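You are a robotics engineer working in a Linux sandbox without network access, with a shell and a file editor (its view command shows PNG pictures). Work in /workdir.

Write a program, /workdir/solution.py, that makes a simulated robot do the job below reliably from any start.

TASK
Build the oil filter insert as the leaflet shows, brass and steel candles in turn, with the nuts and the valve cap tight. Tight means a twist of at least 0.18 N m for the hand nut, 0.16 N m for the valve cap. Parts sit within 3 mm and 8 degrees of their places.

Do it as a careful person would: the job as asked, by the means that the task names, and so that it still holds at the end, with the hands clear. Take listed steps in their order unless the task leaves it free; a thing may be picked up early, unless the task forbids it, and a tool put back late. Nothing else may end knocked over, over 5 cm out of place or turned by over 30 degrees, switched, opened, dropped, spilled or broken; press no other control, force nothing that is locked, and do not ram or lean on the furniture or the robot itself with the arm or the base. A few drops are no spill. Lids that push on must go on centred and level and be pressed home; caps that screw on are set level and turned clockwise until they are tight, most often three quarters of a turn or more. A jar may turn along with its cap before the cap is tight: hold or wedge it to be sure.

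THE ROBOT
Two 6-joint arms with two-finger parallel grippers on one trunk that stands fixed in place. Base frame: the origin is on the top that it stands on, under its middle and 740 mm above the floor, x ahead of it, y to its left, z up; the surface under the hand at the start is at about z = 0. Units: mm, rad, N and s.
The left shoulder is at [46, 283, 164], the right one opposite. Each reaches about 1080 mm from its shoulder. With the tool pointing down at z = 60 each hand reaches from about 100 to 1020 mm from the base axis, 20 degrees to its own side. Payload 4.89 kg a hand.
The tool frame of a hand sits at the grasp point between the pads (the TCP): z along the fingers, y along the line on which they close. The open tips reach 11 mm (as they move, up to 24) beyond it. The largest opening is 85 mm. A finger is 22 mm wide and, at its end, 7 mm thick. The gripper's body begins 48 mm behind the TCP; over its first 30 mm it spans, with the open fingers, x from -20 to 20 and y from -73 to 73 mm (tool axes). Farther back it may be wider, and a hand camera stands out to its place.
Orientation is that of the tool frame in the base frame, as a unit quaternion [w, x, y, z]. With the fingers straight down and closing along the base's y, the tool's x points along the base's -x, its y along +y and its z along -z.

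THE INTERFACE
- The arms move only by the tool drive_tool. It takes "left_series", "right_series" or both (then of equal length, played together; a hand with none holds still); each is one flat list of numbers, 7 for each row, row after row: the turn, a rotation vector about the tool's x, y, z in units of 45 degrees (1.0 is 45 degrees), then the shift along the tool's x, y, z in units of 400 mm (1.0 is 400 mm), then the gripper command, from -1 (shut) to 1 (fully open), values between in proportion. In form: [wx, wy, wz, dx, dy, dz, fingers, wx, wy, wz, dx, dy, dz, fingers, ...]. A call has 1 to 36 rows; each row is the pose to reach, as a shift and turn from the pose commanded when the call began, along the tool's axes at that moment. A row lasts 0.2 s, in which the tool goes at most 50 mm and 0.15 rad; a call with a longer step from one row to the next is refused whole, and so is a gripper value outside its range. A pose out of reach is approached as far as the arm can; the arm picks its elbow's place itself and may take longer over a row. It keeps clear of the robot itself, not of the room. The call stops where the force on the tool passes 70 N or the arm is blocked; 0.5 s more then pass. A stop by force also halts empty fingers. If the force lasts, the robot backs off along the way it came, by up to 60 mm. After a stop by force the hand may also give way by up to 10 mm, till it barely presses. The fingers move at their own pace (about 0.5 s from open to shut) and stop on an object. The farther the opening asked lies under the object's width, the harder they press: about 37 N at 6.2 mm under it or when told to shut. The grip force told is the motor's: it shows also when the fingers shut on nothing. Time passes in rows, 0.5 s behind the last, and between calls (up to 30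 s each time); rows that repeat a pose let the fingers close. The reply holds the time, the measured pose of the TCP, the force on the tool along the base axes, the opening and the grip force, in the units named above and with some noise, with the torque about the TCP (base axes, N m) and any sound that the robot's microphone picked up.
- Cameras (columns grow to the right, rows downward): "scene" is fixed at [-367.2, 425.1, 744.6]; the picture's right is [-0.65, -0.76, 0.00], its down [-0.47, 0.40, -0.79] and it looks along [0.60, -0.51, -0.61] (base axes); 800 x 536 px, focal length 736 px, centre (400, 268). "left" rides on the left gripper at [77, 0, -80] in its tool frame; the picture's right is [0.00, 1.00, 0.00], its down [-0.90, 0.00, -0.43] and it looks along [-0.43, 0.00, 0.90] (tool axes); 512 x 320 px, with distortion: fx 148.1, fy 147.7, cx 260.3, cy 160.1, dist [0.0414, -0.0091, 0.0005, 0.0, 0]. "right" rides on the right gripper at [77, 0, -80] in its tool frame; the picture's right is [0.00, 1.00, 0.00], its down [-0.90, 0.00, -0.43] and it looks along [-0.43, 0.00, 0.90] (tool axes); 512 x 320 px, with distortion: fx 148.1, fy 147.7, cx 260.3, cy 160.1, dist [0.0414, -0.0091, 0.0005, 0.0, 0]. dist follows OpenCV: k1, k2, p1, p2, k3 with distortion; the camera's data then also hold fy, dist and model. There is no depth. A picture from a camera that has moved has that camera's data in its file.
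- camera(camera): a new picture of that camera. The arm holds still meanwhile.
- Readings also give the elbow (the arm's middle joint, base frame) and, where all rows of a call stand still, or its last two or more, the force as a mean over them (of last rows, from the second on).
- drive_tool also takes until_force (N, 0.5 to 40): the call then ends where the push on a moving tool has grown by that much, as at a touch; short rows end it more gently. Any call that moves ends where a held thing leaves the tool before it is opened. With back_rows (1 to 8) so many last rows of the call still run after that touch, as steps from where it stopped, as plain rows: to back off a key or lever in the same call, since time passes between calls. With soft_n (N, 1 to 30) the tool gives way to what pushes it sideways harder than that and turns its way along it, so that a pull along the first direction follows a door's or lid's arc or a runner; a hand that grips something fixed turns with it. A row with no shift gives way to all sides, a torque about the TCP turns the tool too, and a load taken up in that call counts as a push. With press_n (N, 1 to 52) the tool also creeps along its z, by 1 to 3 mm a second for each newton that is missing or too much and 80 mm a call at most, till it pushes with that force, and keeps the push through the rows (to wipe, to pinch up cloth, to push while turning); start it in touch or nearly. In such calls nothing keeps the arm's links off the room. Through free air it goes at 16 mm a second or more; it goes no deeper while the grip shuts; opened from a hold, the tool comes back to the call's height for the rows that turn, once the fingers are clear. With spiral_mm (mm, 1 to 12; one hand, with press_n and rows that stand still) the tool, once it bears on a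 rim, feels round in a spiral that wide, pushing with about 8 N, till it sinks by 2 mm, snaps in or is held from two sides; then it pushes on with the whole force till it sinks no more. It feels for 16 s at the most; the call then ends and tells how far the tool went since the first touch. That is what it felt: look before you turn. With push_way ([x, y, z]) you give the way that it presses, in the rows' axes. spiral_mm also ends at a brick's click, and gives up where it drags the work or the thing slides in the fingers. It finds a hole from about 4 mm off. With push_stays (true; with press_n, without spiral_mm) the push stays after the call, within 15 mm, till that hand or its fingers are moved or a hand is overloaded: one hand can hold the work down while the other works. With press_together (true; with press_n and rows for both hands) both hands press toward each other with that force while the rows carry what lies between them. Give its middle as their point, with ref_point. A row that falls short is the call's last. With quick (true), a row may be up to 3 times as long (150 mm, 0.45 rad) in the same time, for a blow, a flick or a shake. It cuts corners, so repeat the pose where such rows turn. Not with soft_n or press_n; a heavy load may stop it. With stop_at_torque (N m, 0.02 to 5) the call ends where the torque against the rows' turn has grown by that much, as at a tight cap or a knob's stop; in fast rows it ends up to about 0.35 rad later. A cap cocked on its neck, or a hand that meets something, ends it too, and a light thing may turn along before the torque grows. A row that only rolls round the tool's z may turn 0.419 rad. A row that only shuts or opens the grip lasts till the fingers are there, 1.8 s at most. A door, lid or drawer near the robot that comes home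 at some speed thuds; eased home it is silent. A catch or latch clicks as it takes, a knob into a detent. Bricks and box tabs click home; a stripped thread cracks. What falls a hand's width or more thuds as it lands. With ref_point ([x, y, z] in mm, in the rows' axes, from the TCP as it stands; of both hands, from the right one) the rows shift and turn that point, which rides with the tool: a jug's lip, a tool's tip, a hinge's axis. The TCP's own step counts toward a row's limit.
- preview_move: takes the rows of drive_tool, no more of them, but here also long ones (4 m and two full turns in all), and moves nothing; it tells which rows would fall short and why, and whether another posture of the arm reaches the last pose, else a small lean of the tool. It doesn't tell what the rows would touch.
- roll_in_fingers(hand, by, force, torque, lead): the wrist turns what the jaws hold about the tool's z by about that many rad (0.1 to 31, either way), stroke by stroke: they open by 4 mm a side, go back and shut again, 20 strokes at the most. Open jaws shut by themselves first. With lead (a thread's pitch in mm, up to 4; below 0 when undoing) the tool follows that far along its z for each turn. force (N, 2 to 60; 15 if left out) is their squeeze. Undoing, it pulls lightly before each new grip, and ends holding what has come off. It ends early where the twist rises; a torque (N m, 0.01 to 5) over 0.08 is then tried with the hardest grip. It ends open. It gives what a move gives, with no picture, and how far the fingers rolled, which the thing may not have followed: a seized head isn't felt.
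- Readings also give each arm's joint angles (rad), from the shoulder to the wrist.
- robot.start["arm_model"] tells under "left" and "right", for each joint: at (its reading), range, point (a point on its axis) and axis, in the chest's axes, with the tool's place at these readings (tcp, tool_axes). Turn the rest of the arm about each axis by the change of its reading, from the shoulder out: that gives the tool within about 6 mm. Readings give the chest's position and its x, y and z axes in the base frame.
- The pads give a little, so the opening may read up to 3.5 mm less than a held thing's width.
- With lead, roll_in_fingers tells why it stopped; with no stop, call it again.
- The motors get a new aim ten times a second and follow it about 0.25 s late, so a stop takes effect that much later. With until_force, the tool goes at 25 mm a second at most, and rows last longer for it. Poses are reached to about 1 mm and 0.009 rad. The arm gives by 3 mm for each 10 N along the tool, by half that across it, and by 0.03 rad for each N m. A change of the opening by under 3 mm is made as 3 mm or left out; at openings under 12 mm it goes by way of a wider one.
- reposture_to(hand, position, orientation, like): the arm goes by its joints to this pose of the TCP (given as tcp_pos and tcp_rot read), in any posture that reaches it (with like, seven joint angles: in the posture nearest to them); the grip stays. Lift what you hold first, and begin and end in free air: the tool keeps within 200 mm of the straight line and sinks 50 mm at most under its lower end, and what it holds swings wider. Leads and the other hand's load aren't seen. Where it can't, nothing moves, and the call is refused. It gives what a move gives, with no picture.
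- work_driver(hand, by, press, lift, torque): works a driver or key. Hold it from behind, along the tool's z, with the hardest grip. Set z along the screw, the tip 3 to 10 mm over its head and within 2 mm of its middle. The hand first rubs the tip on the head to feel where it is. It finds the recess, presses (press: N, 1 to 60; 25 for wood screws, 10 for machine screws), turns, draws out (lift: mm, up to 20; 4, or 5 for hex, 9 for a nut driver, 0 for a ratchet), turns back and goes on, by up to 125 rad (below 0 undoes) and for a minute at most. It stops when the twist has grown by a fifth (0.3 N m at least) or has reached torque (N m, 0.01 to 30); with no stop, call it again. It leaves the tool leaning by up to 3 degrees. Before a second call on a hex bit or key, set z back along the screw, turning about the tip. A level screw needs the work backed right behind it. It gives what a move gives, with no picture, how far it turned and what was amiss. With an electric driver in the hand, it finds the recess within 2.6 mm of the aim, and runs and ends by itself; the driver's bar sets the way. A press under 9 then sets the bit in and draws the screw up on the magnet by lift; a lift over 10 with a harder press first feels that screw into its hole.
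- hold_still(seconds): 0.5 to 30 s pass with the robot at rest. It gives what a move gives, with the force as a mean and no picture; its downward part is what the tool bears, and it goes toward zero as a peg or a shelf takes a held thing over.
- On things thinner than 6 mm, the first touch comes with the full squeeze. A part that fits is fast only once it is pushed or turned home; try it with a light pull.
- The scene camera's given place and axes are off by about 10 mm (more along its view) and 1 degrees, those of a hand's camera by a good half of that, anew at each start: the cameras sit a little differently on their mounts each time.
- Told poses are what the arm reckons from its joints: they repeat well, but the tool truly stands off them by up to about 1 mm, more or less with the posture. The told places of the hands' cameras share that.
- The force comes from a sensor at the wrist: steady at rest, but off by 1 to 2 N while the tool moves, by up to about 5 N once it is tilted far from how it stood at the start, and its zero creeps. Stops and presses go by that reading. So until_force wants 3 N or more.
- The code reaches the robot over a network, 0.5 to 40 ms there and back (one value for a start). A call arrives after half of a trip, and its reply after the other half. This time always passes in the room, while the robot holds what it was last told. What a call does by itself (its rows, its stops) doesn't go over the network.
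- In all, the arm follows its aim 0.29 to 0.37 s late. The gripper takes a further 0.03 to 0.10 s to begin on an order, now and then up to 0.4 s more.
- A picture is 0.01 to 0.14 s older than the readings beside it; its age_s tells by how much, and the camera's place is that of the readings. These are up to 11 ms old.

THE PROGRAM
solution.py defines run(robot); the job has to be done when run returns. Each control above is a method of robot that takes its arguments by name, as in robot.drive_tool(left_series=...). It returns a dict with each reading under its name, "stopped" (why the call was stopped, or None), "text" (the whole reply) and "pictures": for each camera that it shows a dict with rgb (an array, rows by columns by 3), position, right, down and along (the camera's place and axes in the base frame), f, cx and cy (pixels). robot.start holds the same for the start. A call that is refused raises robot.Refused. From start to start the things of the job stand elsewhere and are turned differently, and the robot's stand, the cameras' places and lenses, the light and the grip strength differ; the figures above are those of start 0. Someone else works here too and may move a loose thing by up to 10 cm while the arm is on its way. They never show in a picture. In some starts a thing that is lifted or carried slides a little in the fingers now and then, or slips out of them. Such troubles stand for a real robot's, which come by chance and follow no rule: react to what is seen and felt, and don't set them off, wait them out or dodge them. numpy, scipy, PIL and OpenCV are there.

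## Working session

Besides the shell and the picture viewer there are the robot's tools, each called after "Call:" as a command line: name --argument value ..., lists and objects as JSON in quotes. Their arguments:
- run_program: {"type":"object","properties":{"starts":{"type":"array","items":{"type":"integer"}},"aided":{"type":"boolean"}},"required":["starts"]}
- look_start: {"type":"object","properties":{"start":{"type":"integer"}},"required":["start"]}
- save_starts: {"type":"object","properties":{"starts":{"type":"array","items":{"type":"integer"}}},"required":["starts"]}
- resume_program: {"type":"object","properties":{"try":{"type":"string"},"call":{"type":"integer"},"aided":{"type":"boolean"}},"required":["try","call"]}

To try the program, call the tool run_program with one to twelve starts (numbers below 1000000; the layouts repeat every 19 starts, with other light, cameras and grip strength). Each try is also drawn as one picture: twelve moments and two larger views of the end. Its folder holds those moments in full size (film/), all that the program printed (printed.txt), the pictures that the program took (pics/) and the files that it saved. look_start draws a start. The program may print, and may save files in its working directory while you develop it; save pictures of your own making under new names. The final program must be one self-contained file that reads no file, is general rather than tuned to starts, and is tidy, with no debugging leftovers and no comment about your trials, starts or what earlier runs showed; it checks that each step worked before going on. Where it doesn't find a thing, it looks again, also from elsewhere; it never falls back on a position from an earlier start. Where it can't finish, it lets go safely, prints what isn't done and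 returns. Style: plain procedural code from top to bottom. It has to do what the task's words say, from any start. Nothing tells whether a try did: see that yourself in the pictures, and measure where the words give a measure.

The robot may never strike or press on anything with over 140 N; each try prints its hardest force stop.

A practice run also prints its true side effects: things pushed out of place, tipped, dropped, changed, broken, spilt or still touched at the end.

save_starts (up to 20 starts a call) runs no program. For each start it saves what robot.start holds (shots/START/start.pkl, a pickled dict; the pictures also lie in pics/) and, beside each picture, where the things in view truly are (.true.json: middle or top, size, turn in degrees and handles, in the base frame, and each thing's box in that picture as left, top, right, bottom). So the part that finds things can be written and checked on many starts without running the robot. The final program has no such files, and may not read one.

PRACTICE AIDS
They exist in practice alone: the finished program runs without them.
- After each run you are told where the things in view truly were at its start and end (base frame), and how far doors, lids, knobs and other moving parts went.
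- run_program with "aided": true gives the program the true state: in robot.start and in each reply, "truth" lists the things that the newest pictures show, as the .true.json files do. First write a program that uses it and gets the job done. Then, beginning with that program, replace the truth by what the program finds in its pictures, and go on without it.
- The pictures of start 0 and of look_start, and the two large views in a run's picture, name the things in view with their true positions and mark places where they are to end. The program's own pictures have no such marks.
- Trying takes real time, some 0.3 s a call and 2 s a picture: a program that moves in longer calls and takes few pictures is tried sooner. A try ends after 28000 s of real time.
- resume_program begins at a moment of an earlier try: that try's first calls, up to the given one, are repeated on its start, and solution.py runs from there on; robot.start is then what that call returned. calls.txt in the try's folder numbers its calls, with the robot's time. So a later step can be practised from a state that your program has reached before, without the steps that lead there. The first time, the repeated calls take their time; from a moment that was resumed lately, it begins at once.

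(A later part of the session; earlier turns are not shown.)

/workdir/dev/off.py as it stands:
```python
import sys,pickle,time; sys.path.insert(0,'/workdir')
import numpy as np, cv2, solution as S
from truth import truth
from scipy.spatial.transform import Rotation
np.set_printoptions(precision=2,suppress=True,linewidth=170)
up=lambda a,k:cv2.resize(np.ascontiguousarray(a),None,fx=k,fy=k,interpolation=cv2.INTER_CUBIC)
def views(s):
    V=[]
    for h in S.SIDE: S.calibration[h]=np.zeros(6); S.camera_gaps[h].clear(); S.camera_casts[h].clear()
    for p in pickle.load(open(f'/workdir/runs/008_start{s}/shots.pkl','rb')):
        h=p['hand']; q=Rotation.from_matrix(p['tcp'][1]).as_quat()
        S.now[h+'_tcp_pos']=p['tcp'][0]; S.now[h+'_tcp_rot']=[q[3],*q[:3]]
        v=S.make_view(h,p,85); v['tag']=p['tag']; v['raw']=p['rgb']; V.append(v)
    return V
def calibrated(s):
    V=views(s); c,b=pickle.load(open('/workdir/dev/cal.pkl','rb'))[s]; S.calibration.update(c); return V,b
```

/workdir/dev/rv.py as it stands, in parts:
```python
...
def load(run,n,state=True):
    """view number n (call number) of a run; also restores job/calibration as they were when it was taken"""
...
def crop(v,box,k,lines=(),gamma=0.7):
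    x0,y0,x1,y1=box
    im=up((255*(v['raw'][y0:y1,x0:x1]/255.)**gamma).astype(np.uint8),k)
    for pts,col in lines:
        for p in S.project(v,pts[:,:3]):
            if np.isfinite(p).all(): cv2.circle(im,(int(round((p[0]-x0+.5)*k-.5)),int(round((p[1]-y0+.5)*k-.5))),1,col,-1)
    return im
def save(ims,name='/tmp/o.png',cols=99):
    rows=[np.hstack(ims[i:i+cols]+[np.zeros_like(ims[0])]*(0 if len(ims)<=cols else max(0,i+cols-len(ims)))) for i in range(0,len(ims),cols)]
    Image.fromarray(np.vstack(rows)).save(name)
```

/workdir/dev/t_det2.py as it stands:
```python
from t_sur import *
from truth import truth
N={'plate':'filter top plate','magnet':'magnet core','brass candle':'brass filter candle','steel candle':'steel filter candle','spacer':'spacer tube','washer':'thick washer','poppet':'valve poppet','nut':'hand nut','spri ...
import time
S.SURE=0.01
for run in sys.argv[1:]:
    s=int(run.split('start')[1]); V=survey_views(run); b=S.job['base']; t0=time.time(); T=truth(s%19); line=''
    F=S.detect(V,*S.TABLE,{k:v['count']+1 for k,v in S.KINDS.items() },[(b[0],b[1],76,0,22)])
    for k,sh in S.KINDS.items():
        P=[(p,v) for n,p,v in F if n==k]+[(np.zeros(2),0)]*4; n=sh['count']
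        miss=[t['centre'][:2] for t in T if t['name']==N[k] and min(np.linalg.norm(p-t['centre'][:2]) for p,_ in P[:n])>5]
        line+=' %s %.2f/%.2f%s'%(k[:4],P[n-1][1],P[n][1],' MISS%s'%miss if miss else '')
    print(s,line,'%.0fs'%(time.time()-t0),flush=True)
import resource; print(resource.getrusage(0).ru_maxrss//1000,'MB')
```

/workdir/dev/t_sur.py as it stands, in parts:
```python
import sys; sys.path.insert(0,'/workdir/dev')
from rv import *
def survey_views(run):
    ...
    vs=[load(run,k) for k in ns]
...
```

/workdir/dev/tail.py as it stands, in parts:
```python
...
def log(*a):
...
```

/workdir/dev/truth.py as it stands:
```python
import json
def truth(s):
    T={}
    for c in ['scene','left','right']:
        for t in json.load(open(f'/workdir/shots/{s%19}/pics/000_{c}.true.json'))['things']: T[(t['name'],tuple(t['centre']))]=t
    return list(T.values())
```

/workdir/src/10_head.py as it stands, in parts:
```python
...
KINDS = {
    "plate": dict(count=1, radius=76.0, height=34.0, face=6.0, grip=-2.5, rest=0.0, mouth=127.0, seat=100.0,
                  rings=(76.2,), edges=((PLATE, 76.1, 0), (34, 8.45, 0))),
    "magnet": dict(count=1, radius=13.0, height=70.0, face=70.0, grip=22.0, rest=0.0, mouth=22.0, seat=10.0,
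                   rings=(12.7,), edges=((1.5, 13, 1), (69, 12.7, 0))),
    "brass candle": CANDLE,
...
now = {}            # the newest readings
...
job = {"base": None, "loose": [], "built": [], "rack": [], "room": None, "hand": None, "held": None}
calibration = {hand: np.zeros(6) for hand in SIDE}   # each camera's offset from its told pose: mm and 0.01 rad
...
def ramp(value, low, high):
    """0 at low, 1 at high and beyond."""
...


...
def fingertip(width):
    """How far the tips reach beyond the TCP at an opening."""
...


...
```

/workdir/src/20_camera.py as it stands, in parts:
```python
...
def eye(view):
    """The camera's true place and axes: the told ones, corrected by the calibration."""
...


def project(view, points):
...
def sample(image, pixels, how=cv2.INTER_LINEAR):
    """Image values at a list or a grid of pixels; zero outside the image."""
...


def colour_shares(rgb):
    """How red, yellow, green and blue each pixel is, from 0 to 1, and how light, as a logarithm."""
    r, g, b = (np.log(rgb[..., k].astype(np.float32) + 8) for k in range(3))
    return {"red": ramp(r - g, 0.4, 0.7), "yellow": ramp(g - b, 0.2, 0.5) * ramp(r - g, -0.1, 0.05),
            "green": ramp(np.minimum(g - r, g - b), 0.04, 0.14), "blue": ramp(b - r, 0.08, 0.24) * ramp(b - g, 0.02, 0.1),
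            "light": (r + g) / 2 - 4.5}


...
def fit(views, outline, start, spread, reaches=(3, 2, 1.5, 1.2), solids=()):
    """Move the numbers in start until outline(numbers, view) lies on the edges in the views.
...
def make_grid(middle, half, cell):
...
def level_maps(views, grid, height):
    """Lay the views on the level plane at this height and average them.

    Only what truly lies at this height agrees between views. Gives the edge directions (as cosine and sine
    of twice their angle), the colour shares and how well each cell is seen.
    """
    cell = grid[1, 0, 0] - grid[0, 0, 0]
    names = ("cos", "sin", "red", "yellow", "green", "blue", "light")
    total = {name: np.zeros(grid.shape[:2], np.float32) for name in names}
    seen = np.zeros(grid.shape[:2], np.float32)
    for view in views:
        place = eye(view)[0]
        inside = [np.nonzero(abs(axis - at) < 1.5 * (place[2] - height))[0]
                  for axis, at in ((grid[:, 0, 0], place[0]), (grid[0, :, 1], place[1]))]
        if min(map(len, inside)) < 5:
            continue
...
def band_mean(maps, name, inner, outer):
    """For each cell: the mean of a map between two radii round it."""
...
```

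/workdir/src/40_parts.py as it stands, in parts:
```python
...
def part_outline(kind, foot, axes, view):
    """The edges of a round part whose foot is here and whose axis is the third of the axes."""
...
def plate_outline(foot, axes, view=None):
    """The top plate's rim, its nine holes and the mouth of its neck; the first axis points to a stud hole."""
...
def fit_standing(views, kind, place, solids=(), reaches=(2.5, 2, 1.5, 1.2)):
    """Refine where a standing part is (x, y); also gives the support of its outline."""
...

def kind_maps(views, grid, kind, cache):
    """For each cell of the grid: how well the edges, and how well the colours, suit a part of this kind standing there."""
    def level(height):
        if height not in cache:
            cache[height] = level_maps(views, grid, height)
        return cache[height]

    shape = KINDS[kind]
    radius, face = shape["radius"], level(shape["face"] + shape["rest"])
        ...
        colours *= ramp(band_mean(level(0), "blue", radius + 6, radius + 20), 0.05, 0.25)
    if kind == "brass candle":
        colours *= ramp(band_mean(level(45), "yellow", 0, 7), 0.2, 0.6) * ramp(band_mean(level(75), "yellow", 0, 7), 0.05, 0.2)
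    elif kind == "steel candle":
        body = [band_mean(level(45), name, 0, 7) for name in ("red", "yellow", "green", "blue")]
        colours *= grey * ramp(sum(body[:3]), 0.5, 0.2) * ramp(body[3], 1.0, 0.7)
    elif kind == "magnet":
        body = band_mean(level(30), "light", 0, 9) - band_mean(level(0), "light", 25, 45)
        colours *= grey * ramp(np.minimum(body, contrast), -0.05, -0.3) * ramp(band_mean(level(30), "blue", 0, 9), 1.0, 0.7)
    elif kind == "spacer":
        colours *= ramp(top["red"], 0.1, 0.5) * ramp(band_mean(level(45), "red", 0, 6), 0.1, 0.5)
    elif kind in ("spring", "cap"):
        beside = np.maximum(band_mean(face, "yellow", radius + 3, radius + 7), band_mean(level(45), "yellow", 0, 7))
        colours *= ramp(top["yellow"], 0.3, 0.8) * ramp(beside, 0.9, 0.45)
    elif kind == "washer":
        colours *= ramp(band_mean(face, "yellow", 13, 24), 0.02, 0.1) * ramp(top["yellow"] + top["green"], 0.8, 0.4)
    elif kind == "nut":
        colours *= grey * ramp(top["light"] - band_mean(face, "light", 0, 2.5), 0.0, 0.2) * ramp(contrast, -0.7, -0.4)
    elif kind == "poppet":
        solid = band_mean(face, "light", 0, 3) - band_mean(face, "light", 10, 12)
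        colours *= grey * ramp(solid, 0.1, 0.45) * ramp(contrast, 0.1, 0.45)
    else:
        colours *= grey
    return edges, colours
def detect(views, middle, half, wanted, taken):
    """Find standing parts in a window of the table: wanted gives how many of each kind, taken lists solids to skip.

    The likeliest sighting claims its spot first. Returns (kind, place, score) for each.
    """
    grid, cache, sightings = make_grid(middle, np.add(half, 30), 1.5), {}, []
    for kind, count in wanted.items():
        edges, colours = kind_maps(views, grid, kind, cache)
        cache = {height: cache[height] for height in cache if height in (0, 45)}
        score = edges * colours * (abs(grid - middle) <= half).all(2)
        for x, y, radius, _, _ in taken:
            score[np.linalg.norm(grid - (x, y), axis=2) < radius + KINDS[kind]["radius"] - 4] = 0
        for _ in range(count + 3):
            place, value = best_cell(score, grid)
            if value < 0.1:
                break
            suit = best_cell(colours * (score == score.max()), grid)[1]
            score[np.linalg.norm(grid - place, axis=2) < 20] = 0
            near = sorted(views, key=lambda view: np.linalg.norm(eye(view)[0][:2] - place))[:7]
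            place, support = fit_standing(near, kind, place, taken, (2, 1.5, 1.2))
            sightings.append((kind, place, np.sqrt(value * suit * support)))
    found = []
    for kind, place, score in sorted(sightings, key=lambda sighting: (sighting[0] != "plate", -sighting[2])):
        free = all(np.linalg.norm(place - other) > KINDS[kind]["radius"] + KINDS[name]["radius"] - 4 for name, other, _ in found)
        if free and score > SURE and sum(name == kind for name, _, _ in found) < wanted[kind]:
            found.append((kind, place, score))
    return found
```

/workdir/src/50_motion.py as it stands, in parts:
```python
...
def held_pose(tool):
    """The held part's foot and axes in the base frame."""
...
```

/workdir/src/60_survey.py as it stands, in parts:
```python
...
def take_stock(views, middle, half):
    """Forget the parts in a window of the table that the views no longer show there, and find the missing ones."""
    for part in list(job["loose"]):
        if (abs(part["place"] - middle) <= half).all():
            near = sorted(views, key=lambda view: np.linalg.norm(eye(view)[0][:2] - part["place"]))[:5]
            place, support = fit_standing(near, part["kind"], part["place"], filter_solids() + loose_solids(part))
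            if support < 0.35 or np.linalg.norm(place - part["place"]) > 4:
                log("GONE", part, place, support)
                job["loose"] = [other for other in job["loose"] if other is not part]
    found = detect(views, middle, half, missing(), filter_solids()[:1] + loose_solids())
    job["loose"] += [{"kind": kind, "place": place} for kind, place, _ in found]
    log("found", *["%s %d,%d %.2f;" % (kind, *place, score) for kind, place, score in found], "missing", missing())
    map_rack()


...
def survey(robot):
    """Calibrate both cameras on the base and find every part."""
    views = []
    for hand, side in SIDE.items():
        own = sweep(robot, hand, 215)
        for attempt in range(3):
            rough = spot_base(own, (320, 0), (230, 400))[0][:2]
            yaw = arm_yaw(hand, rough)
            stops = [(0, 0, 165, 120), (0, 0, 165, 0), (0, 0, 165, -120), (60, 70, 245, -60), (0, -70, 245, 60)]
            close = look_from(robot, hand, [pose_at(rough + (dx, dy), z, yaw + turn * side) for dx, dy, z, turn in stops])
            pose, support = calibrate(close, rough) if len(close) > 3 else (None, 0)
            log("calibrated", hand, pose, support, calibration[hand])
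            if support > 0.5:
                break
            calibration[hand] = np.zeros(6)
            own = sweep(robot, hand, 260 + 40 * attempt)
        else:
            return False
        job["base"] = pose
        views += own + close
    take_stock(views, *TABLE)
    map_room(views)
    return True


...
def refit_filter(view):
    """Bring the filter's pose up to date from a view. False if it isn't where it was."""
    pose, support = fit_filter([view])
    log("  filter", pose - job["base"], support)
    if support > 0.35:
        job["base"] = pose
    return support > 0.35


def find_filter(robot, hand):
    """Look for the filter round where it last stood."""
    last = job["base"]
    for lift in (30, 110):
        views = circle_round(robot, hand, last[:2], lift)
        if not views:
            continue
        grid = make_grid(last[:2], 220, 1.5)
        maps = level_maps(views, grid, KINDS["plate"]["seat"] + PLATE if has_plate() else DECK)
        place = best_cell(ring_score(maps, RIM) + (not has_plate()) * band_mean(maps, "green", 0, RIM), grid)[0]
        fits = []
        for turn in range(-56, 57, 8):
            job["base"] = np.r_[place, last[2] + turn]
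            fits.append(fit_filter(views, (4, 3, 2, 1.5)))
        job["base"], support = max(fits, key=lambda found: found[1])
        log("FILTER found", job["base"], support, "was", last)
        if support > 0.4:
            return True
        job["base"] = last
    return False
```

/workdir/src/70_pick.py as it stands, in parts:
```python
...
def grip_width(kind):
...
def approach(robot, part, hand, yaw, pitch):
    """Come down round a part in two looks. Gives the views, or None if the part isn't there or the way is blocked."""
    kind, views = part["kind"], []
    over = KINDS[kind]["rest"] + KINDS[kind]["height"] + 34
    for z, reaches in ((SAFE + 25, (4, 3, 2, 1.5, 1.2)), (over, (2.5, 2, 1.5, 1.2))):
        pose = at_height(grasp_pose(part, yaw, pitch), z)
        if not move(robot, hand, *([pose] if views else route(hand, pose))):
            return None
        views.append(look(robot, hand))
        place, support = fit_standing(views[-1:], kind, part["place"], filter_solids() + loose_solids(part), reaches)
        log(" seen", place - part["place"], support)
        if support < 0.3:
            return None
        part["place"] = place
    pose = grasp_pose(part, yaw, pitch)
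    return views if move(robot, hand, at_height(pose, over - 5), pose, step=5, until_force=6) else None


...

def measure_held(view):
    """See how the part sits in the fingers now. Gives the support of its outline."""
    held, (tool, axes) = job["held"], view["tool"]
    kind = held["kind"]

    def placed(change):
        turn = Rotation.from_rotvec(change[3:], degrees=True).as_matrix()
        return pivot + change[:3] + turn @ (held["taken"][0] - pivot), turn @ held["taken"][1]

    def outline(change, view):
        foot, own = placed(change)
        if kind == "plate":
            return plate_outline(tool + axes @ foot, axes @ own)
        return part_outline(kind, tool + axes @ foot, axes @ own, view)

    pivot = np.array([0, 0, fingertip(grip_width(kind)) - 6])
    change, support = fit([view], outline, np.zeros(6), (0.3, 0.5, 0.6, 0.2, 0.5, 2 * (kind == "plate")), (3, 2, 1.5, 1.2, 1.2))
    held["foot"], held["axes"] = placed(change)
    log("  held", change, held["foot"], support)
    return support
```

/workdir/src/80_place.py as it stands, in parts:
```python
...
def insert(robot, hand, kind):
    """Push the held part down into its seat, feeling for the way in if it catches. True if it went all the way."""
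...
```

```bash
cd /workdir/dev && cat /tmp/d1.txt; cat > /tmp/a.py <<'E'
import sys; sys.path.insert(0,'/workdir/dev')
from t_sur import *
ims=[]
for s in range(19,25):
    V=survey_views('019_start%d'%s); from truth import truth
    W=[np.array(t['centre'][:2]) for t in truth(s%19) if t['name']=='thick washer']
    if len(W)<3: continue
    out=''
    for p in W:
        grid=S.make_grid(p,40,1.5); cache={}; e,c=S.kind_maps(V,grid,'washer',cache); i=np.unravel_index(np.argmax(e*(abs(grid-p)<4).all(2)),e.shape)
        f=cache[18.0]
        near=sorted(V,key=lambda v:np.linalg.norm(S.eye(v)[0][:2]-p))[:7]
        out+=' | e %.2f c %.2f y %.3f top y %.2f b %.2f sup %.2f'%(e[i],c[i],S.band_mean(f,'yellow',13,24)[i],S.band_mean(f,'yellow',5.7,9.5)[i],S.band_mean(f,'blue',5.7,9.5)[i],S.fit_standing(near,'washer',grid[i],(),(2,1.5,1.2))[1])
    mid=(W[0]+W[1])/2; cs=[]
    for v in V:
        px=S.project(v,np.r_[mid,14][None])
        if S.sample(v['free'],px)[0]>.99: cs.append(np.log(S.sample(v['rgb'],px)[0]+8.))
    cs=np.array(cs); print(s,out,'wood r-g,g-b',np.median(cs[:,0]-cs[:,1]).round(2),np.median(cs[:,1]-cs[:,2]).round(2))
E
python /tmp/a.py
```

```text
0  plat 0.92/0.33 magn 0.68/0.22 bras 0.65/0.00 stee 0.65/0.22 spac 0.78/0.00 wash 0.38/0.20 nut 0.78/0.00 popp 0.67/0.28 spri 0.68/0.00 cap 0.59/0.00 15s
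1  plat 0.90/0.34 magn 0.71/0.22 bras 0.72/0.00 stee 0.64/0.23 spac 0.80/0.00 wash 0.30/0.22 nut 0.83/0.28 popp 0.70/0.27 spri 0.64/0.00 cap 0.83/0.00 15s
2  plat 0.87/0.33 magn 0.68/0.18 bras 0.68/0.16 stee 0.58/0.20 spac 0.76/0.00 wash 0.28/0.20 nut 0.60/0.33 popp 0.86/0.29 spri 0.64/0.00 cap 0.74/0.00 14s
3  plat 0.89/0.31 magn 0.72/0.18 bras 0.71/0.12 stee 0.66/0.27 spac 0.83/0.00 wash 0.37/0.19 nut 0.77/0.31 popp 0.87/0.26 spri 0.71/0.00 cap 0.77/0.00 14s
4  plat 0.91/0.33 magn 0.73/0.17 bras 0.70/0.08 stee 0.62/0.22 spac 0.78/0.00 wash 0.29/0.20 nut 0.81/0.32 popp 0.83/0.26 spri 0.49/0.00 cap 0.82/0.00 14s
5  plat 0.91/0.33 magn 0.47/0.21 bras 0.69/0.27 stee 0.64/0.32 spac 0.84/0.00 wash 0.36/0.21 nut 0.79/0.32 popp 0.91/0.29 spri 0.74/0.00 cap 0.78/0.00 14s
6  plat 0.91/0.33 magn 0.60/0.22 bras 0.62/0.00 stee 0.55/0.23 spac 0.66/0.00 wash 0.30/0.21 nut 0.74/0.29 popp 0.76/0.26 spri 0.65/0.00 cap 0.43/0.00 14s
7  plat 0.91/0.31 magn 0.55/0.14 bras 0.63/0.00 stee 0.60/0.23 spac 0.76/0.00 wash 0.34/0.20 nut 0.64/0.33 popp 0.88/0.27 spri 0.67/0.00 cap 0.45/0.00 14s
8  plat 0.91/0.33 magn 0.74/0.24 bras 0.68/0.13 stee 0.68/0.23 spac 0.78/0.00 wash 0.28/0.23 nut 0.80/0.31 popp 0.84/0.28 spri 0.77/0.00 cap 0.51/0.00 14s
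9  plat 0.88/0.32 magn 0.63/0.16 bras 0.67/0.00 stee 0.59/0.23 spac 0.79/0.00 wash 0.30/0.22 nut 0.81/0.37 popp 0.82/0.28 spri 0.74/0.00 cap 0.68/0.00 14s
19  | e 0.55 c 0.66 y 0.073 top y 0.01 b 0.00 sup 0.60 | e 0.55 c 0.68 y 0.074 top y 0.00 b 0.00 sup 0.63 | e 0.54 c 0.74 y 0.080 top y 0.00 b 0.01 sup 0.64 wood r-g,g-b 0.22 0.32
20  | e 0.55 c 0.72 y 0.077 top y 0.01 b 0.01 sup 0.61 | e 0.49 c 0.63 y 0.071 top y 0.00 b 0.01 sup 0.59 | e 0.52 c 0.64 y 0.071 top y 0.00 b 0.00 sup 0.69 wood r-g,g-b 0.21 0.32
21  | e 0.53 c 0.60 y 0.068 top y 0.01 b 0.00 sup 0.60 | e 0.55 c 0.48 y 0.058 top y 0.00 b 0.00 sup 0.54 | e 0.53 c 0.44 y 0.055 top y 0.00 b 0.01 sup 0.54 wood r-g,g-b 0.21 0.31
22  | e 0.50 c 0.64 y 0.071 top y 0.00 b 0.01 sup 0.57 | e 0.52 c 0.66 y 0.072 top y 0.00 b 0.01 sup 0.54 | e 0.48 c 0.66 y 0.073 top y 0.01 b 0.01 sup 0.51 wood r-g,g-b 0.21 0.32
23  | e 0.52 c 0.56 y 0.064 top y 0.00 b 0.00 sup 0.57 | e 0.53 c 0.48 y 0.059 top y 0.00 b 0.00 sup 0.61 | e 0.51 c 0.61 y 0.069 top y 0.00 b 0.00 sup 0.56 wood r-g,g-b 0.21 0.29
24  | e 0.52 c 0.68 y 0.074 top y 0.01 b 0.00 sup 0.59 | e 0.58 c 0.61 y 0.069 top y 0.00 b 0.00 sup 0.66 | e 0.53 c 0.61 y 0.068 top y 0.00 b 0.00 sup 0.63 wood r-g,g-b 0.2 0.29
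```

```bash
cd /workdir/dev && cat > /tmp/a.py <<'E'
import sys; sys.path.insert(0,'/workdir/dev')
from off import *
from PIL import Image
P=pickle.load(open('/workdir/dev/parts.pkl','rb')); rows=[]
for s,kind in ((6,'cap'),(7,'cap'),(8,'cap'),(0,'cap'),(4,'spring'),(5,'magnet'),(7,'magnet'),(2,'nut'),(6,'steel candle')):
    V,b=calibrated(s); p=[q for k,q in P[s] if k==kind][-1]; sh=S.KINDS[kind]
    grid=S.make_grid(p,60,1.5); cache={}; e,c=S.kind_maps(V,grid,kind,cache); i=np.unravel_index(np.argmax(e*(abs(grid-p)<3).all(2)),e.shape); f=cache[sh['face']]
    near=sorted(V,key=lambda v:np.linalg.norm(S.eye(v)[0][:2]-p))[:7]
    print(s,kind,p,'e %.2f c %.2f'%(e[i],c[i]),{k:round(float(S.band_mean(f,k,0,sh['radius']-1.5)[i]),2) for k in ('yellow','blue','light','red')},'ground blue %.2f'%S.band_mean(cache[0],'blue',sh['radius']+6,sh['radius']+20)[i],'sup %.2f'%S.fit_standing(near,kind,p,(),(2,1.5,1.2))[1])
    ims=[]
    for v in near+sorted(V,key=lambda v:np.linalg.norm(S.eye(v)[0][:2]-p))[7:10]:
        x,y=S.project(v,np.r_[p,sh['face']/2]); ims.append(up(cv2.getRectSubPix(v['rgb'],(40,40),(float(x),float(y))),3))
    rows.append(np.hstack(ims))
Image.fromarray(np.vstack(rows)).save('/tmp/o.png')
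E
python /tmp/a.py
```

```text
6 cap [336.9  274.29] e 0.82 c 0.61 {'yellow': 0.6, 'blue': -0.0, 'light': 0.44, 'red': 0.0} ground blue 0.76 sup 0.60
7 cap [292.72 307.63] e 0.84 c 0.57 {'yellow': 0.58, 'blue': 0.0, 'light': 0.33, 'red': -0.0} ground blue 0.76 sup 0.75
8 cap [233.62 125.13] e 0.90 c 0.66 {'yellow': 0.63, 'blue': 0.0, 'light': 0.68, 'red': 0.0} ground blue 0.79 sup 0.66
0 cap [171.86 -98.97] e 0.91 c 0.56 {'yellow': 0.9, 'blue': 0.0, 'light': 0.78, 'red': 0.0} ground blue 0.75 sup 0.68
4 spring [ 176.62 -134.29] e 0.71 c 0.69 {'yellow': 0.78, 'blue': 0.0, 'light': 0.16, 'red': 0.0} ground blue 0.51 sup 0.61
5 magnet [ 114.31 -230.93] e 0.73 c 0.50 {'yellow': 0.0, 'blue': 0.03, 'light': -0.58, 'red': 0.0} ground blue 0.91 sup 0.85
7 magnet [209.73 -46.25] e 0.73 c 0.71 {'yellow': -0.0, 'blue': 0.02, 'light': -0.02, 'red': 0.0} ground blue 0.80 sup 0.65
2 nut [336.5  531.79] e 0.58 c 1.00 {'yellow': 0.0, 'blue': 0.0, 'light': -0.62, 'red': 0.0} ground blue 0.88 sup 0.62
6 steel candle [ 342.51 -280.44] e 0.50 c 1.00 {'yellow': 0.0, 'blue': 0.0, 'light': -0.3, 'red': 0.0} ground blue 0.79 sup 0.64
```

View /tmp/o.png

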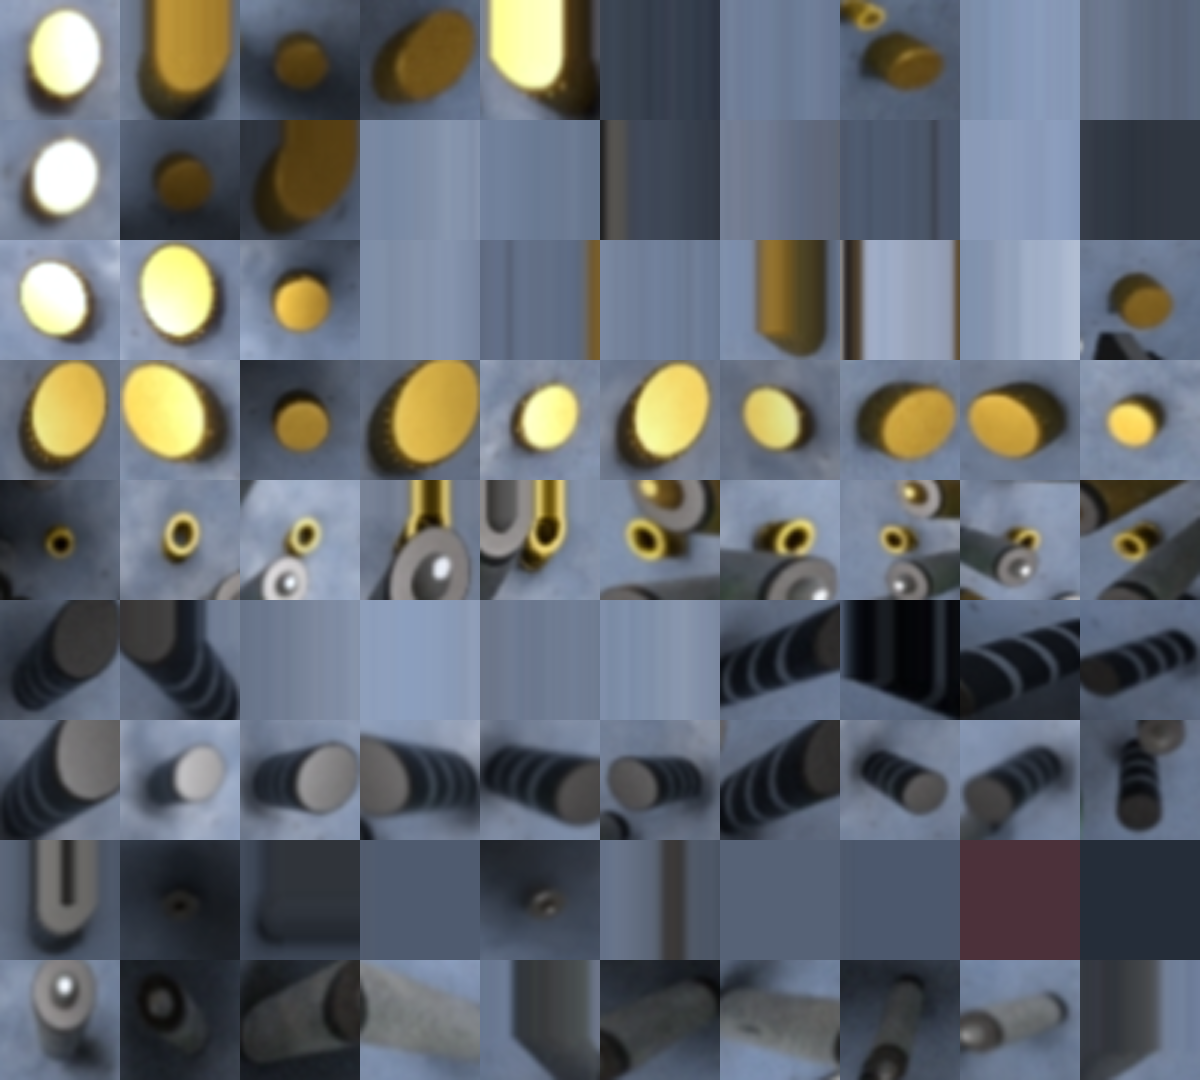

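```bash
cd /workdir && python - <<'E'
def sub(f,a,b):
    s=open(f).read(); assert s.count(a)>=1,(f,a); open(f,'w').write(s.replace(a,b))
sub('src/20_camera.py','"""How red, yellow, green and blue each','"""How red, yellow, wooden, green and blue each')
sub('src/20_camera.py','''            "green": ramp(np''','''            "wood": ramp(g - b, 0.1, 0.22) * ramp(g - b, 0.65, 0.5) * ramp(r - g, 0.04, 0.13) * ramp(r - g, 0.45, 0.35),
            "green": ramp(np''')
sub('src/20_camera.py','"red", "yellow", "green", "blue", "light")','"red", "yellow", "wood", "green", "blue", "light")')
sub('src/40_parts.py',' * ramp(band_mean(level(30), "blue", 0, 9), 1.0, 0.7)','')
sub('src/40_parts.py','''    elif kind in ("spring", "cap"):
        beside = np.maximum(band_mean(face, "yellow", radius + 3, radius + 7), band_mean(level(45), "yellow", 0, 7))
        colours *= ramp(top["yellow"], 0.3, 0.8) * ramp(beside, 0.9, 0.45)
''','''    elif kind == "spring":
        beside = np.maximum(band_mean(face, "yellow", radius + 3, radius + 7), band_mean(level(45), "yellow", 0, 7))
        colours *= ramp(top["yellow"], 0.25, 0.65) * ramp(beside, 0.9, 0.45)
    elif kind == "cap":
        colours *= ramp(top["yellow"] + 0.4 * ramp(contrast, 0.3, 0.7), 0.4, 0.7)
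''')
sub('src/40_parts.py','ramp(band_mean(face, "yellow", 13, 24), 0.02, 0.1)','ramp(band_mean(face, "wood", 13, 24), 0.02, 0.09)')
sub('src/40_parts.py','''            near = sorted(views, key=lambda view: np.linalg.norm(eye(view)[0][:2] - place))[:7]
            place, support = fit_standing(near, kind''','''            place, support = fit_standing(nearest_views(views, place), kind''')
sub('src/60_survey.py','''            near = sorted(views, key=lambda view: np.linalg.norm(eye(view)[0][:2] - part["place"]))[:5]
''','''            near = nearest_views(views, part["place"])
''')
sub('src/40_parts.py','def kind_maps(','''def nearest_views(views, place):
    """The few views that show this spot of the table best."""
    def distance(view):
        spot = np.r_[place, 20]
        return np.linalg.norm(eye(view)[0] - spot) + 999 * (1 - sample(view["free"], project(view, spot[None]))[0])

    return sorted(views, key=distance)[:5]


def kind_maps(''')
sub('src/70_pick.py','if support < 0.3:','if support < 0.33:')
sub('src/60_survey.py','''    if support > 0.35:
        job["base"] = pose
    return support > 0.35''','''    if support > 0.45:
        job["base"] = pose
    return support > 0.45''')
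sub('src/60_survey.py','if support > 0.4:','if support > 0.5:')
s=open('src/70_pick.py').read(); i=s.index('def measure_held')
open('src/70_pick.py','w').write(s[:i]+'''def measure_held(view):
    """See how the part sits in the fingers now. False if it has slid or swung so far that it wants a new grip."""
    held, (tool, axes) = job["held"], view["tool"]
    kind = held["kind"]

    def placed(change):
        turn = Rotation.from_rotvec(change[3:], degrees=True).as_matrix()
        return pivot + change[:3] + turn @ (held["taken"][0] - pivot), turn @ held["taken"][1]

    def outline(change, view):
        foot, own = placed(change)
        if kind == "plate":
            return plate_outline(tool + axes @ foot, axes @ own)
        return part_outline(kind, tool + axes @ foot, axes @ own, view)

    pivot, spin = np.array([0, 0, fingertip(grip_width(kind)) - 6]), 2 * (kind == "plate")
    change, support = fit([view], outline, np.zeros(6), (0.3, 0.5, 0.6, 0.2, 0.5, spin), (3, 2, 1.5, 1.2, 1.2))
    depth = held["taken"][0][2] - KINDS[kind]["face" if kind != "plate" else "height"]
    others = [fit([view], outline, (0, 0, slide, 0, swing, 0), (1.5, 0.5, 2, 1, 4, spin), (3, 2, 1.2))
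              for slide in np.arange(0, fingertip(grip_width(kind)) - depth, 3) for swing in (0, -7, 7)]
    other, better = max(others, key=lambda found: found[1])
    slid = better > support + 0.1 and np.linalg.norm(placed(other)[0] - placed(change)[0]) > 2
    held["foot"], held["axes"] = placed(other if slid else change)
    log("  held", kind, change, support, "SLID" if slid else "other", other, better)
    return not slid
''')
E
./build.sh dev/tail.py; cat > dev/t_held.py <<'E'
from rv import *
import time
def lg(*a):
    global last; last=a
S.log=lg
for run in sys.argv[1:]:
    L=open(glob.glob(f'/workdir/runs/{run}*/log.txt')[0]).read().splitlines(); t=time.time(); k=0
    for l in L:
        if '  held ' in l:
            n=int(l[1:l.index(']')]); v=load(run,n); S.measure_held(v); k+=1
            if last[4]=='SLID' or last[6]-last[3]>0.06 or last[3]<0.55: print(run[4:],n,last[1],last[2],'%.2f'%last[3],last[4],last[5],'%.2f'%last[6])
    print('%.1f s each'%((time.time()-t)/k))
E
cd dev; (python t_det2.py 019_start{19,20,21,22,23,24} > /tmp/d1.txt 2>&1 &) ; python t_held.py 019_start{19,20,21,22,23,24}; sleep 20; cat /tmp/d1.txt
```

```text
start19 341 washer [ 0.04  0.02  0.12 -0.    0.02  0.  ] 0.56 other [ 0.09 -0.11  1.35  0.03 -5.31  0.  ] 0.65
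start19 359 washer [-0.08  0.15 -0.27 -0.   -0.06  0.  ] 0.49 other [-0.04  0.21  0.61 -0.2  -7.06  0.  ] 0.60
start19 377 nut [-0.21  0.55 -0.56  0.01  0.07  0.  ] 0.43 other [-0.46  0.33 -0.6   0.05  2.79  0.  ] 0.54
start19 423 nut [ 0.04  0.04  0.3  -0.    0.08  0.  ] 0.44 other [-0.11  0.05  0.1   0.1   3.53  0.  ] 0.58
start19 475 nut [-0.07  0.11 -0.12 -0.    0.01  0.  ] 0.49 other [-1.88  0.02  2.11  0.06 -4.15  0.  ] 0.59
start19 545 poppet [ 0.03 -0.09  0.24  0.    0.05  0.  ] 0.78 other [-0.65 -0.11  1.23 -0.04 -2.09  0.  ] 0.85
0.2 s each
start20 88 magnet [ 0.06 -0.01 -0.04 -0.    0.1   0.  ] 0.67 other [-1.92  0.07  1.76  0.14  2.08  0.  ] 0.77
start20 107 brass candle [ 0.01  0.99 -0.05 -0.2   0.31  0.  ] 0.37 SLID [ 1.1   0.78 14.98 -2.32 -0.52  0.  ] 0.84
start20 115 brass candle [ 0.31  1.18  0.76 -0.16  0.41  0.  ] 0.37 SLID [ 1.29  0.71 14.64 -1.84 -0.    0.  ] 0.96
start20 123 brass candle [ 0.27  1.04  0.74 -0.17  0.25  0.  ] 0.41 SLID [ 1.81  0.74 13.92 -1.81  0.22  0.  ] 0.96
start20 134 brass candle [ 0.18  0.43  0.1  -0.03  0.65  0.  ] 0.43 SLID [ 1.33  0.41 10.95 -0.2   0.2   0.  ] 0.94
start20 145 brass candle [ 0.18  0.17  0.23 -0.02  0.23  0.  ] 0.49 SLID [ 1.6   0.36  5.83 -0.24  1.32  0.  ] 0.94
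start20 156 brass candle [ 0.6   0.52  1.47 -0.07  0.33  0.  ] 0.61 SLID [1.52 0.31 1.79 0.45 4.03 0.  ] 0.95
start20 197 brass candle [ 0.05 -0.18 -0.1  -0.12 -0.14  0.  ] 0.81 other [ 0.2  -0.21 -0.27 -0.4  -0.25  0.  ] 0.87
start20 339 spacer [-0.1  -0.34 -0.12  0.05 -0.08  0.  ] 0.42 SLID [-1.24  0.   20.4   0.85 -0.22  0.  ] 0.91
start20 347 spacer [ 0.08 -0.24  0.54  0.07 -0.28  0.  ] 0.43 SLID [-0.62 -0.02 19.36  0.69  0.11  0.  ] 0.94
start20 355 spacer [ 0.11 -0.54  0.33  0.1  -0.01  0.  ] 0.42 SLID [-0.45 -0.11 18.97  0.73 -0.52  0.  ] 0.89
start20 363 spacer [-0.12 -0.39 -0.53  0.11  0.03  0.  ] 0.41 SLID [-0.22 -0.21 18.13  0.76 -0.22  0.  ] 0.87
start20 371 spacer [-0.12 -0.22 -0.26  0.03 -0.01  0.  ] 0.39 SLID [-1.15  0.09 19.28  0.59  0.66  0.  ] 0.83
start20 379 spacer [ 0.11 -0.13  0.56  0.04 -0.25  0.  ] 0.40 SLID [-1.6   0.23 18.92  0.58  1.28  0.  ] 0.96
0.2 s each
start21 222 spacer [-0.14 -0.3  -0.3   0.09  0.09  0.  ] 0.82 other [-1.57  0.    1.35  0.51  0.68  0.  ] 0.90
start21 240 spacer [-0.06 -0.35 -0.06  0.    0.02  0.  ] 0.70 SLID [-2.72 -0.26  3.09 -0.11  1.34  0.  ] 0.81
start21 258 spacer [-0.03 -0.67  0.2   0.02  0.06  0.  ] 0.64 SLID [-2.59 -0.55  3.61  0.87  2.29  0.  ] 0.82
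start21 358 washer [-0.09  0.02 -0.39 -0.01 -0.09  0.  ] 0.72 other [-0.13  0.07 -0.57 -0.22 -2.76  0.  ] 0.82
start21 423 nut [ 0.02 -0.2   0.08 -0.   -0.06  0.  ] 0.40 SLID [-1.98 -0.16  1.96 -0.07 -7.13  0.  ] 0.51
start21 471 nut [-0.05 -0.38  0.02 -0.    0.08  0.  ] 0.43 other [-0.73 -0.21  0.45  0.02  3.52  0.  ] 0.53
start21 549 poppet [ 0.02 -0.02  0.12  0.    0.07  0.  ] 0.35 SLID [0.05 0.15 0.85 0.07 8.16 0.  ] 0.70
0.2 s each
start22 230 spacer [ 0.01 -0.59  0.14  0.11  0.12  0.  ] 0.63 SLID [-2.   -0.3   2.22  1.12 -0.07  0.  ] 0.85
start22 350 washer [ 0.05  0.24  0.1  -0.01 -0.05  0.  ] 0.66 other [ 0.79  0.21 -0.45 -0.12 -0.57  0.  ] 0.73
start22 370 washer [ 0.01  0.11  0.03 -0.   -0.01  0.  ] 0.63 other [-0.7   0.19  2.19  0.07 -8.79  0.  ] 0.71
0.2 s each
start23 242 spacer [ 0.18 -0.33  0.59  0.05  0.3   0.  ] 0.59 SLID [-1.38 -0.12  2.9   0.34  1.48  0.  ] 0.70
start23 257 spacer [ 0.23 -0.34  0.73  0.06  0.16  0.  ] 0.61 other [-0.2  -0.07  1.77  0.26  1.69  0.  ] 0.70
start23 272 spacer [ 0.17 -0.3   0.61  0.08  0.23  0.  ] 0.61 other [-0.7  -0.2   2.17  0.25  1.72  0.  ] 0.70
start23 302 spacer [ 0.2  -0.37  0.67  0.09  0.22  0.  ] 0.63 other [-0.41 -0.16  1.67  0.51  0.51  0.  ] 0.70
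0.2 s each
start24 123 magnet [ 0.05 -0.21 -0.19 -0.02  0.09  0.  ] 0.65 other [-2.88 -0.17  1.87  0.11 -5.32  0.  ] 0.73
start24 161 brass candle [ 0.24 -0.14  0.06  0.04  0.25  0.  ] 0.81 other [ 0.99 -0.12 -0.71  0.09 -0.07  0.  ] 0.88
0.2 s each
19  plat 0.85/0.32 magn 0.65/0.20 bras 0.70/0.00 stee 0.64/0.24 spac 0.81/0.00 wash 0.56/0.22 nut 0.81/0.00 popp 0.80/0.25 spri 0.72/0.00 cap 0.87/0.00 16s
20  plat 0.89/0.31 magn 0.73/0.21 bras 0.69/0.00 stee 0.64/0.20 spac 0.81/0.00 wash 0.52/0.23 nut 0.81/0.30 popp 0.70/0.25 spri 0.83/0.00 cap 0.86/0.00 14s
```

```bash
cd /workdir && cat /tmp/d1.txt | tail -5; cat > /tmp/a.py <<'E'
import sys; sys.path.insert(0,'/workdir/dev')
from rv import *
ims=[]
L=lambda r,k:[int(l[1:l.index(']')]) for l in open(f'/workdir/runs/{r}/log.txt') if '  held' in l][k]
for r,n in (('019_start19',359),('019_start19',377),('019_start21',423),('019_start21',549),('019_start19',L('019_start19',-2)),('019_start19',L('019_start19',-1))):
    v=load(r,n)
    h=S.job['held']; foot,ax=S.held_pose(v['tool'])
    l,w=S.part_outline(h['kind'],foot,ax,v)
    ims.append(np.vstack([crop(v,(230,165,295,230),5,[]),crop(v,(230,165,295,230),5,[(l[w>0],(0,255,0))])]))
save(ims)
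E
python /tmp/a.py
```

```text
19  plat 0.85/0.32 magn 0.65/0.20 bras 0.70/0.00 stee 0.64/0.24 spac 0.81/0.00 wash 0.56/0.22 nut 0.81/0.00 popp 0.80/0.25 spri 0.72/0.00 cap 0.87/0.00 16s
20  plat 0.89/0.31 magn 0.73/0.21 bras 0.69/0.00 stee 0.64/0.20 spac 0.81/0.00 wash 0.52/0.23 nut 0.81/0.30 popp 0.70/0.25 spri 0.83/0.00 cap 0.86/0.00 14s
21  plat 0.86/0.30 magn 0.66/0.19 bras 0.63/0.19 stee 0.59/0.22 spac 0.70/0.00 wash 0.51/0.23 nut 0.62/0.36 popp 0.80/0.24 spri 0.65/0.00 cap 0.83/0.00 14s
```

View /tmp/o.png

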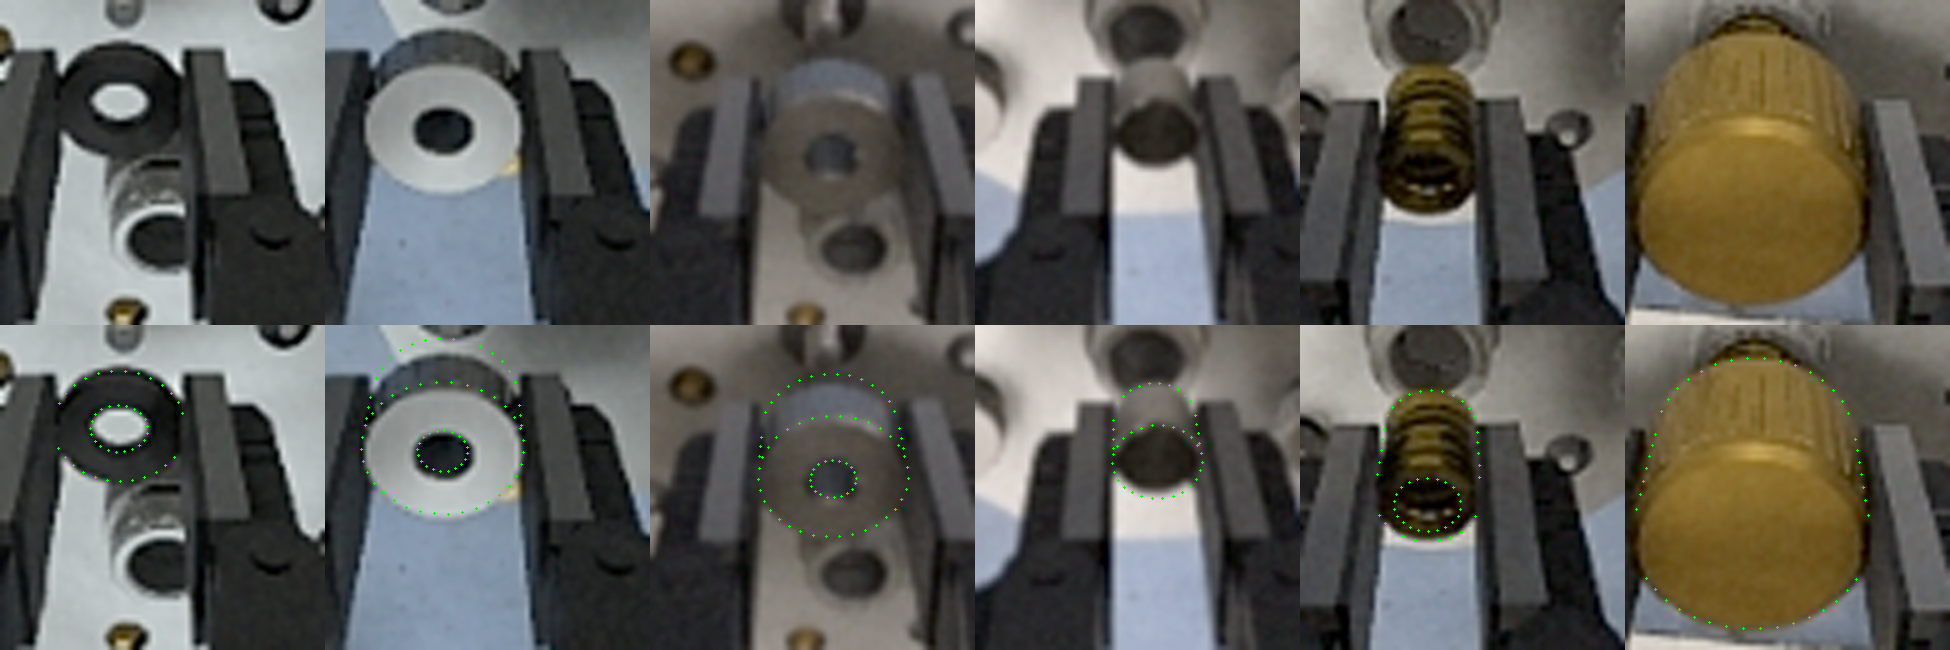

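```bash
cd /workdir/dev && cat > t_edges.py <<'E'
from rv import *
import copy
kinds=sys.argv[1].split(','); runs=sys.argv[2:]
data={k:[] for k in kinds}
for run in runs:
    L=open(glob.glob(f'/workdir/runs/{run}*/log.txt')[0]).read().splitlines(); bad=0
    for l in L:
        n=int(l[1:l.index(']')]) if l.startswith('[') else 0
        if ' grasp ' in l: m=re.match(r'\[\d+\] grasp (.*?) \[(.*?)\]',l); kind=m[1]; pl=np.array(m[2].split(),float); cnt=0
        if (' seen ' in l or '  held ' in l) and kind in kinds and 'SLID' not in l:
            cnt+=1
            if cnt>3: continue
            v=load(run,n); v['trial']=S.calibration[v['hand']].copy(); del v['rgb']
            if ' seen ' in l:
                part=min(S.job['loose'],key=lambda p:np.linalg.norm(p['place']-pl))
                p,_=S.fit_standing([v],kind,part['place']); data[kind].append((v,np.r_[p,part.get('rest',S.KINDS[kind]['rest'])],np.eye(3),1.0))
            else: data[kind].append((v,*S.held_pose(v['tool']),0.5))
def score(kind):
    return np.array([S.fit([v],lambda d,v:S.part_outline(kind,f+np.r_[d,0],ax,v),(0,0),(sp,sp),(1.5,1.2))[1] for v,f,ax,sp in data[kind]])
for kind in kinds:
    data[kind]=data[kind][:36]
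    sh=S.KINDS[kind]; E=[list(e) for e in sh['edges']]; best=score(kind); print(kind,len(best),sh['edges'],best.mean().round(3),best.min().round(2))
    for it in range(2):
        for e in E:
            for j,st in ((0,.5),(1,.2)):
                for sg in (1,-1):
                    while True:
                        e[j]+=sg*st; sh['edges']=E; s=score(kind)
                        if s.mean()>best.mean()+.002: best=s
                        else: e[j]-=sg*st; break
    print('  ->',[tuple(round(x,1) for x in e) for e in E],best.mean().round(3),best.min().round(2),flush=True)
E
(python t_edges.py "spacer,magnet,brass candle" 019_start19 019_start21 019_start22 019_start23 019_start24 > /tmp/d2.txt 2>&1 &); python t_edges.py nut,poppet,washer,spring,cap 019_start19 019_start21 019_start22; sleep 30; cat /tmp/d2.txt; tail -4 /tmp/d1.txt
```

```text
nut 18 ((0, 13, 1), (13.8, 13, 0), (13.9, 4, 0)) 0.723 0.32
  -> [(-0.5, 13.2, 1), (14.3, 12.8, 0), (13.4, 4.0, 0)] 0.752 0.41
poppet 6 ((2, 8, 1), (16, 8, 0)) 0.758 0.35
  -> [(2.5, 8.0, 1), (16.0, 8.0, 0)] 0.779 0.52
washer 36 ((2.6, 11, 1), (3.3, 11, -1), (3.2, 4.8, 0)) 0.598 0.35
  -> [(1.1, 11.0, 1), (3.3, 10.8, -1), (3.2, 4.8, 0)] 0.644 0.36
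spring 8 ((1.5, 8, 1), (20, 7.8, -1), (20.8, 5, 0)) 0.723 0.63
  -> [(1.5, 8.0, 1), (20.0, 7.8, -1), (20.8, 5.0, 0)] 0.723 0.63
cap 6 ((0, 16.8, 1), (23.5, 16.3, -1)) 0.892 0.76
  -> [(0.0, 16.8, 1), (23.5, 16.3, -1)] 0.892 0.76
spacer 30 ((1, 9, 1), (78, 8.9, -1), (77.7, 4.6, 0)) 0.847 0.61
  -> [(1.0, 8.8, 1), (78.0, 8.9, -1), (77.7, 4.4, 0)] 0.863 0.63
magnet 17 ((1.5, 13, 1), (69, 12.7, 0)) 0.702 0.51
  -> [(2.5, 13.2, 1), (69.0, 12.7, 0)] 0.722 0.54
brass candle 36 ((1, 10.6, 1), (13.4, 11, 1), (85, 11, 1), (90.2, 10.5, -1), (90.7, 5, 1)) 0.87 0.8
  -> [(1.0, 10.6, 1), (13.4, 11.0, 1), (85.0, 11.0, 1), (90.2, 10.5, -1), (90.7, 5.0, 1)] 0.87 0.8
22  plat 0.72/0.30 magn 0.69/0.23 bras 0.69/0.00 stee 0.57/0.23 spac 0.72/0.00 wash 0.51/0.21 nut 0.66/0.34 popp 0.71/0.25 spri 0.69/0.00 cap 0.80/0.00 14s
23  plat 0.88/0.33 magn 0.71/0.21 bras 0.70/0.08 stee 0.60/0.21 spac 0.77/0.00 wash 0.54/0.20 nut 0.78/0.34 popp 0.88/0.27 spri 0.61/0.00 cap 0.84/0.00 18s
24  plat 0.91/0.33 magn 0.76/0.22 bras 0.71/0.25 stee 0.66/0.29 spac 0.75/0.00 wash 0.58/0.22 nut 0.70/0.31 popp 0.91/0.29 spri 0.67/0.00 cap 0.82/0.00 14s
344 MB
```

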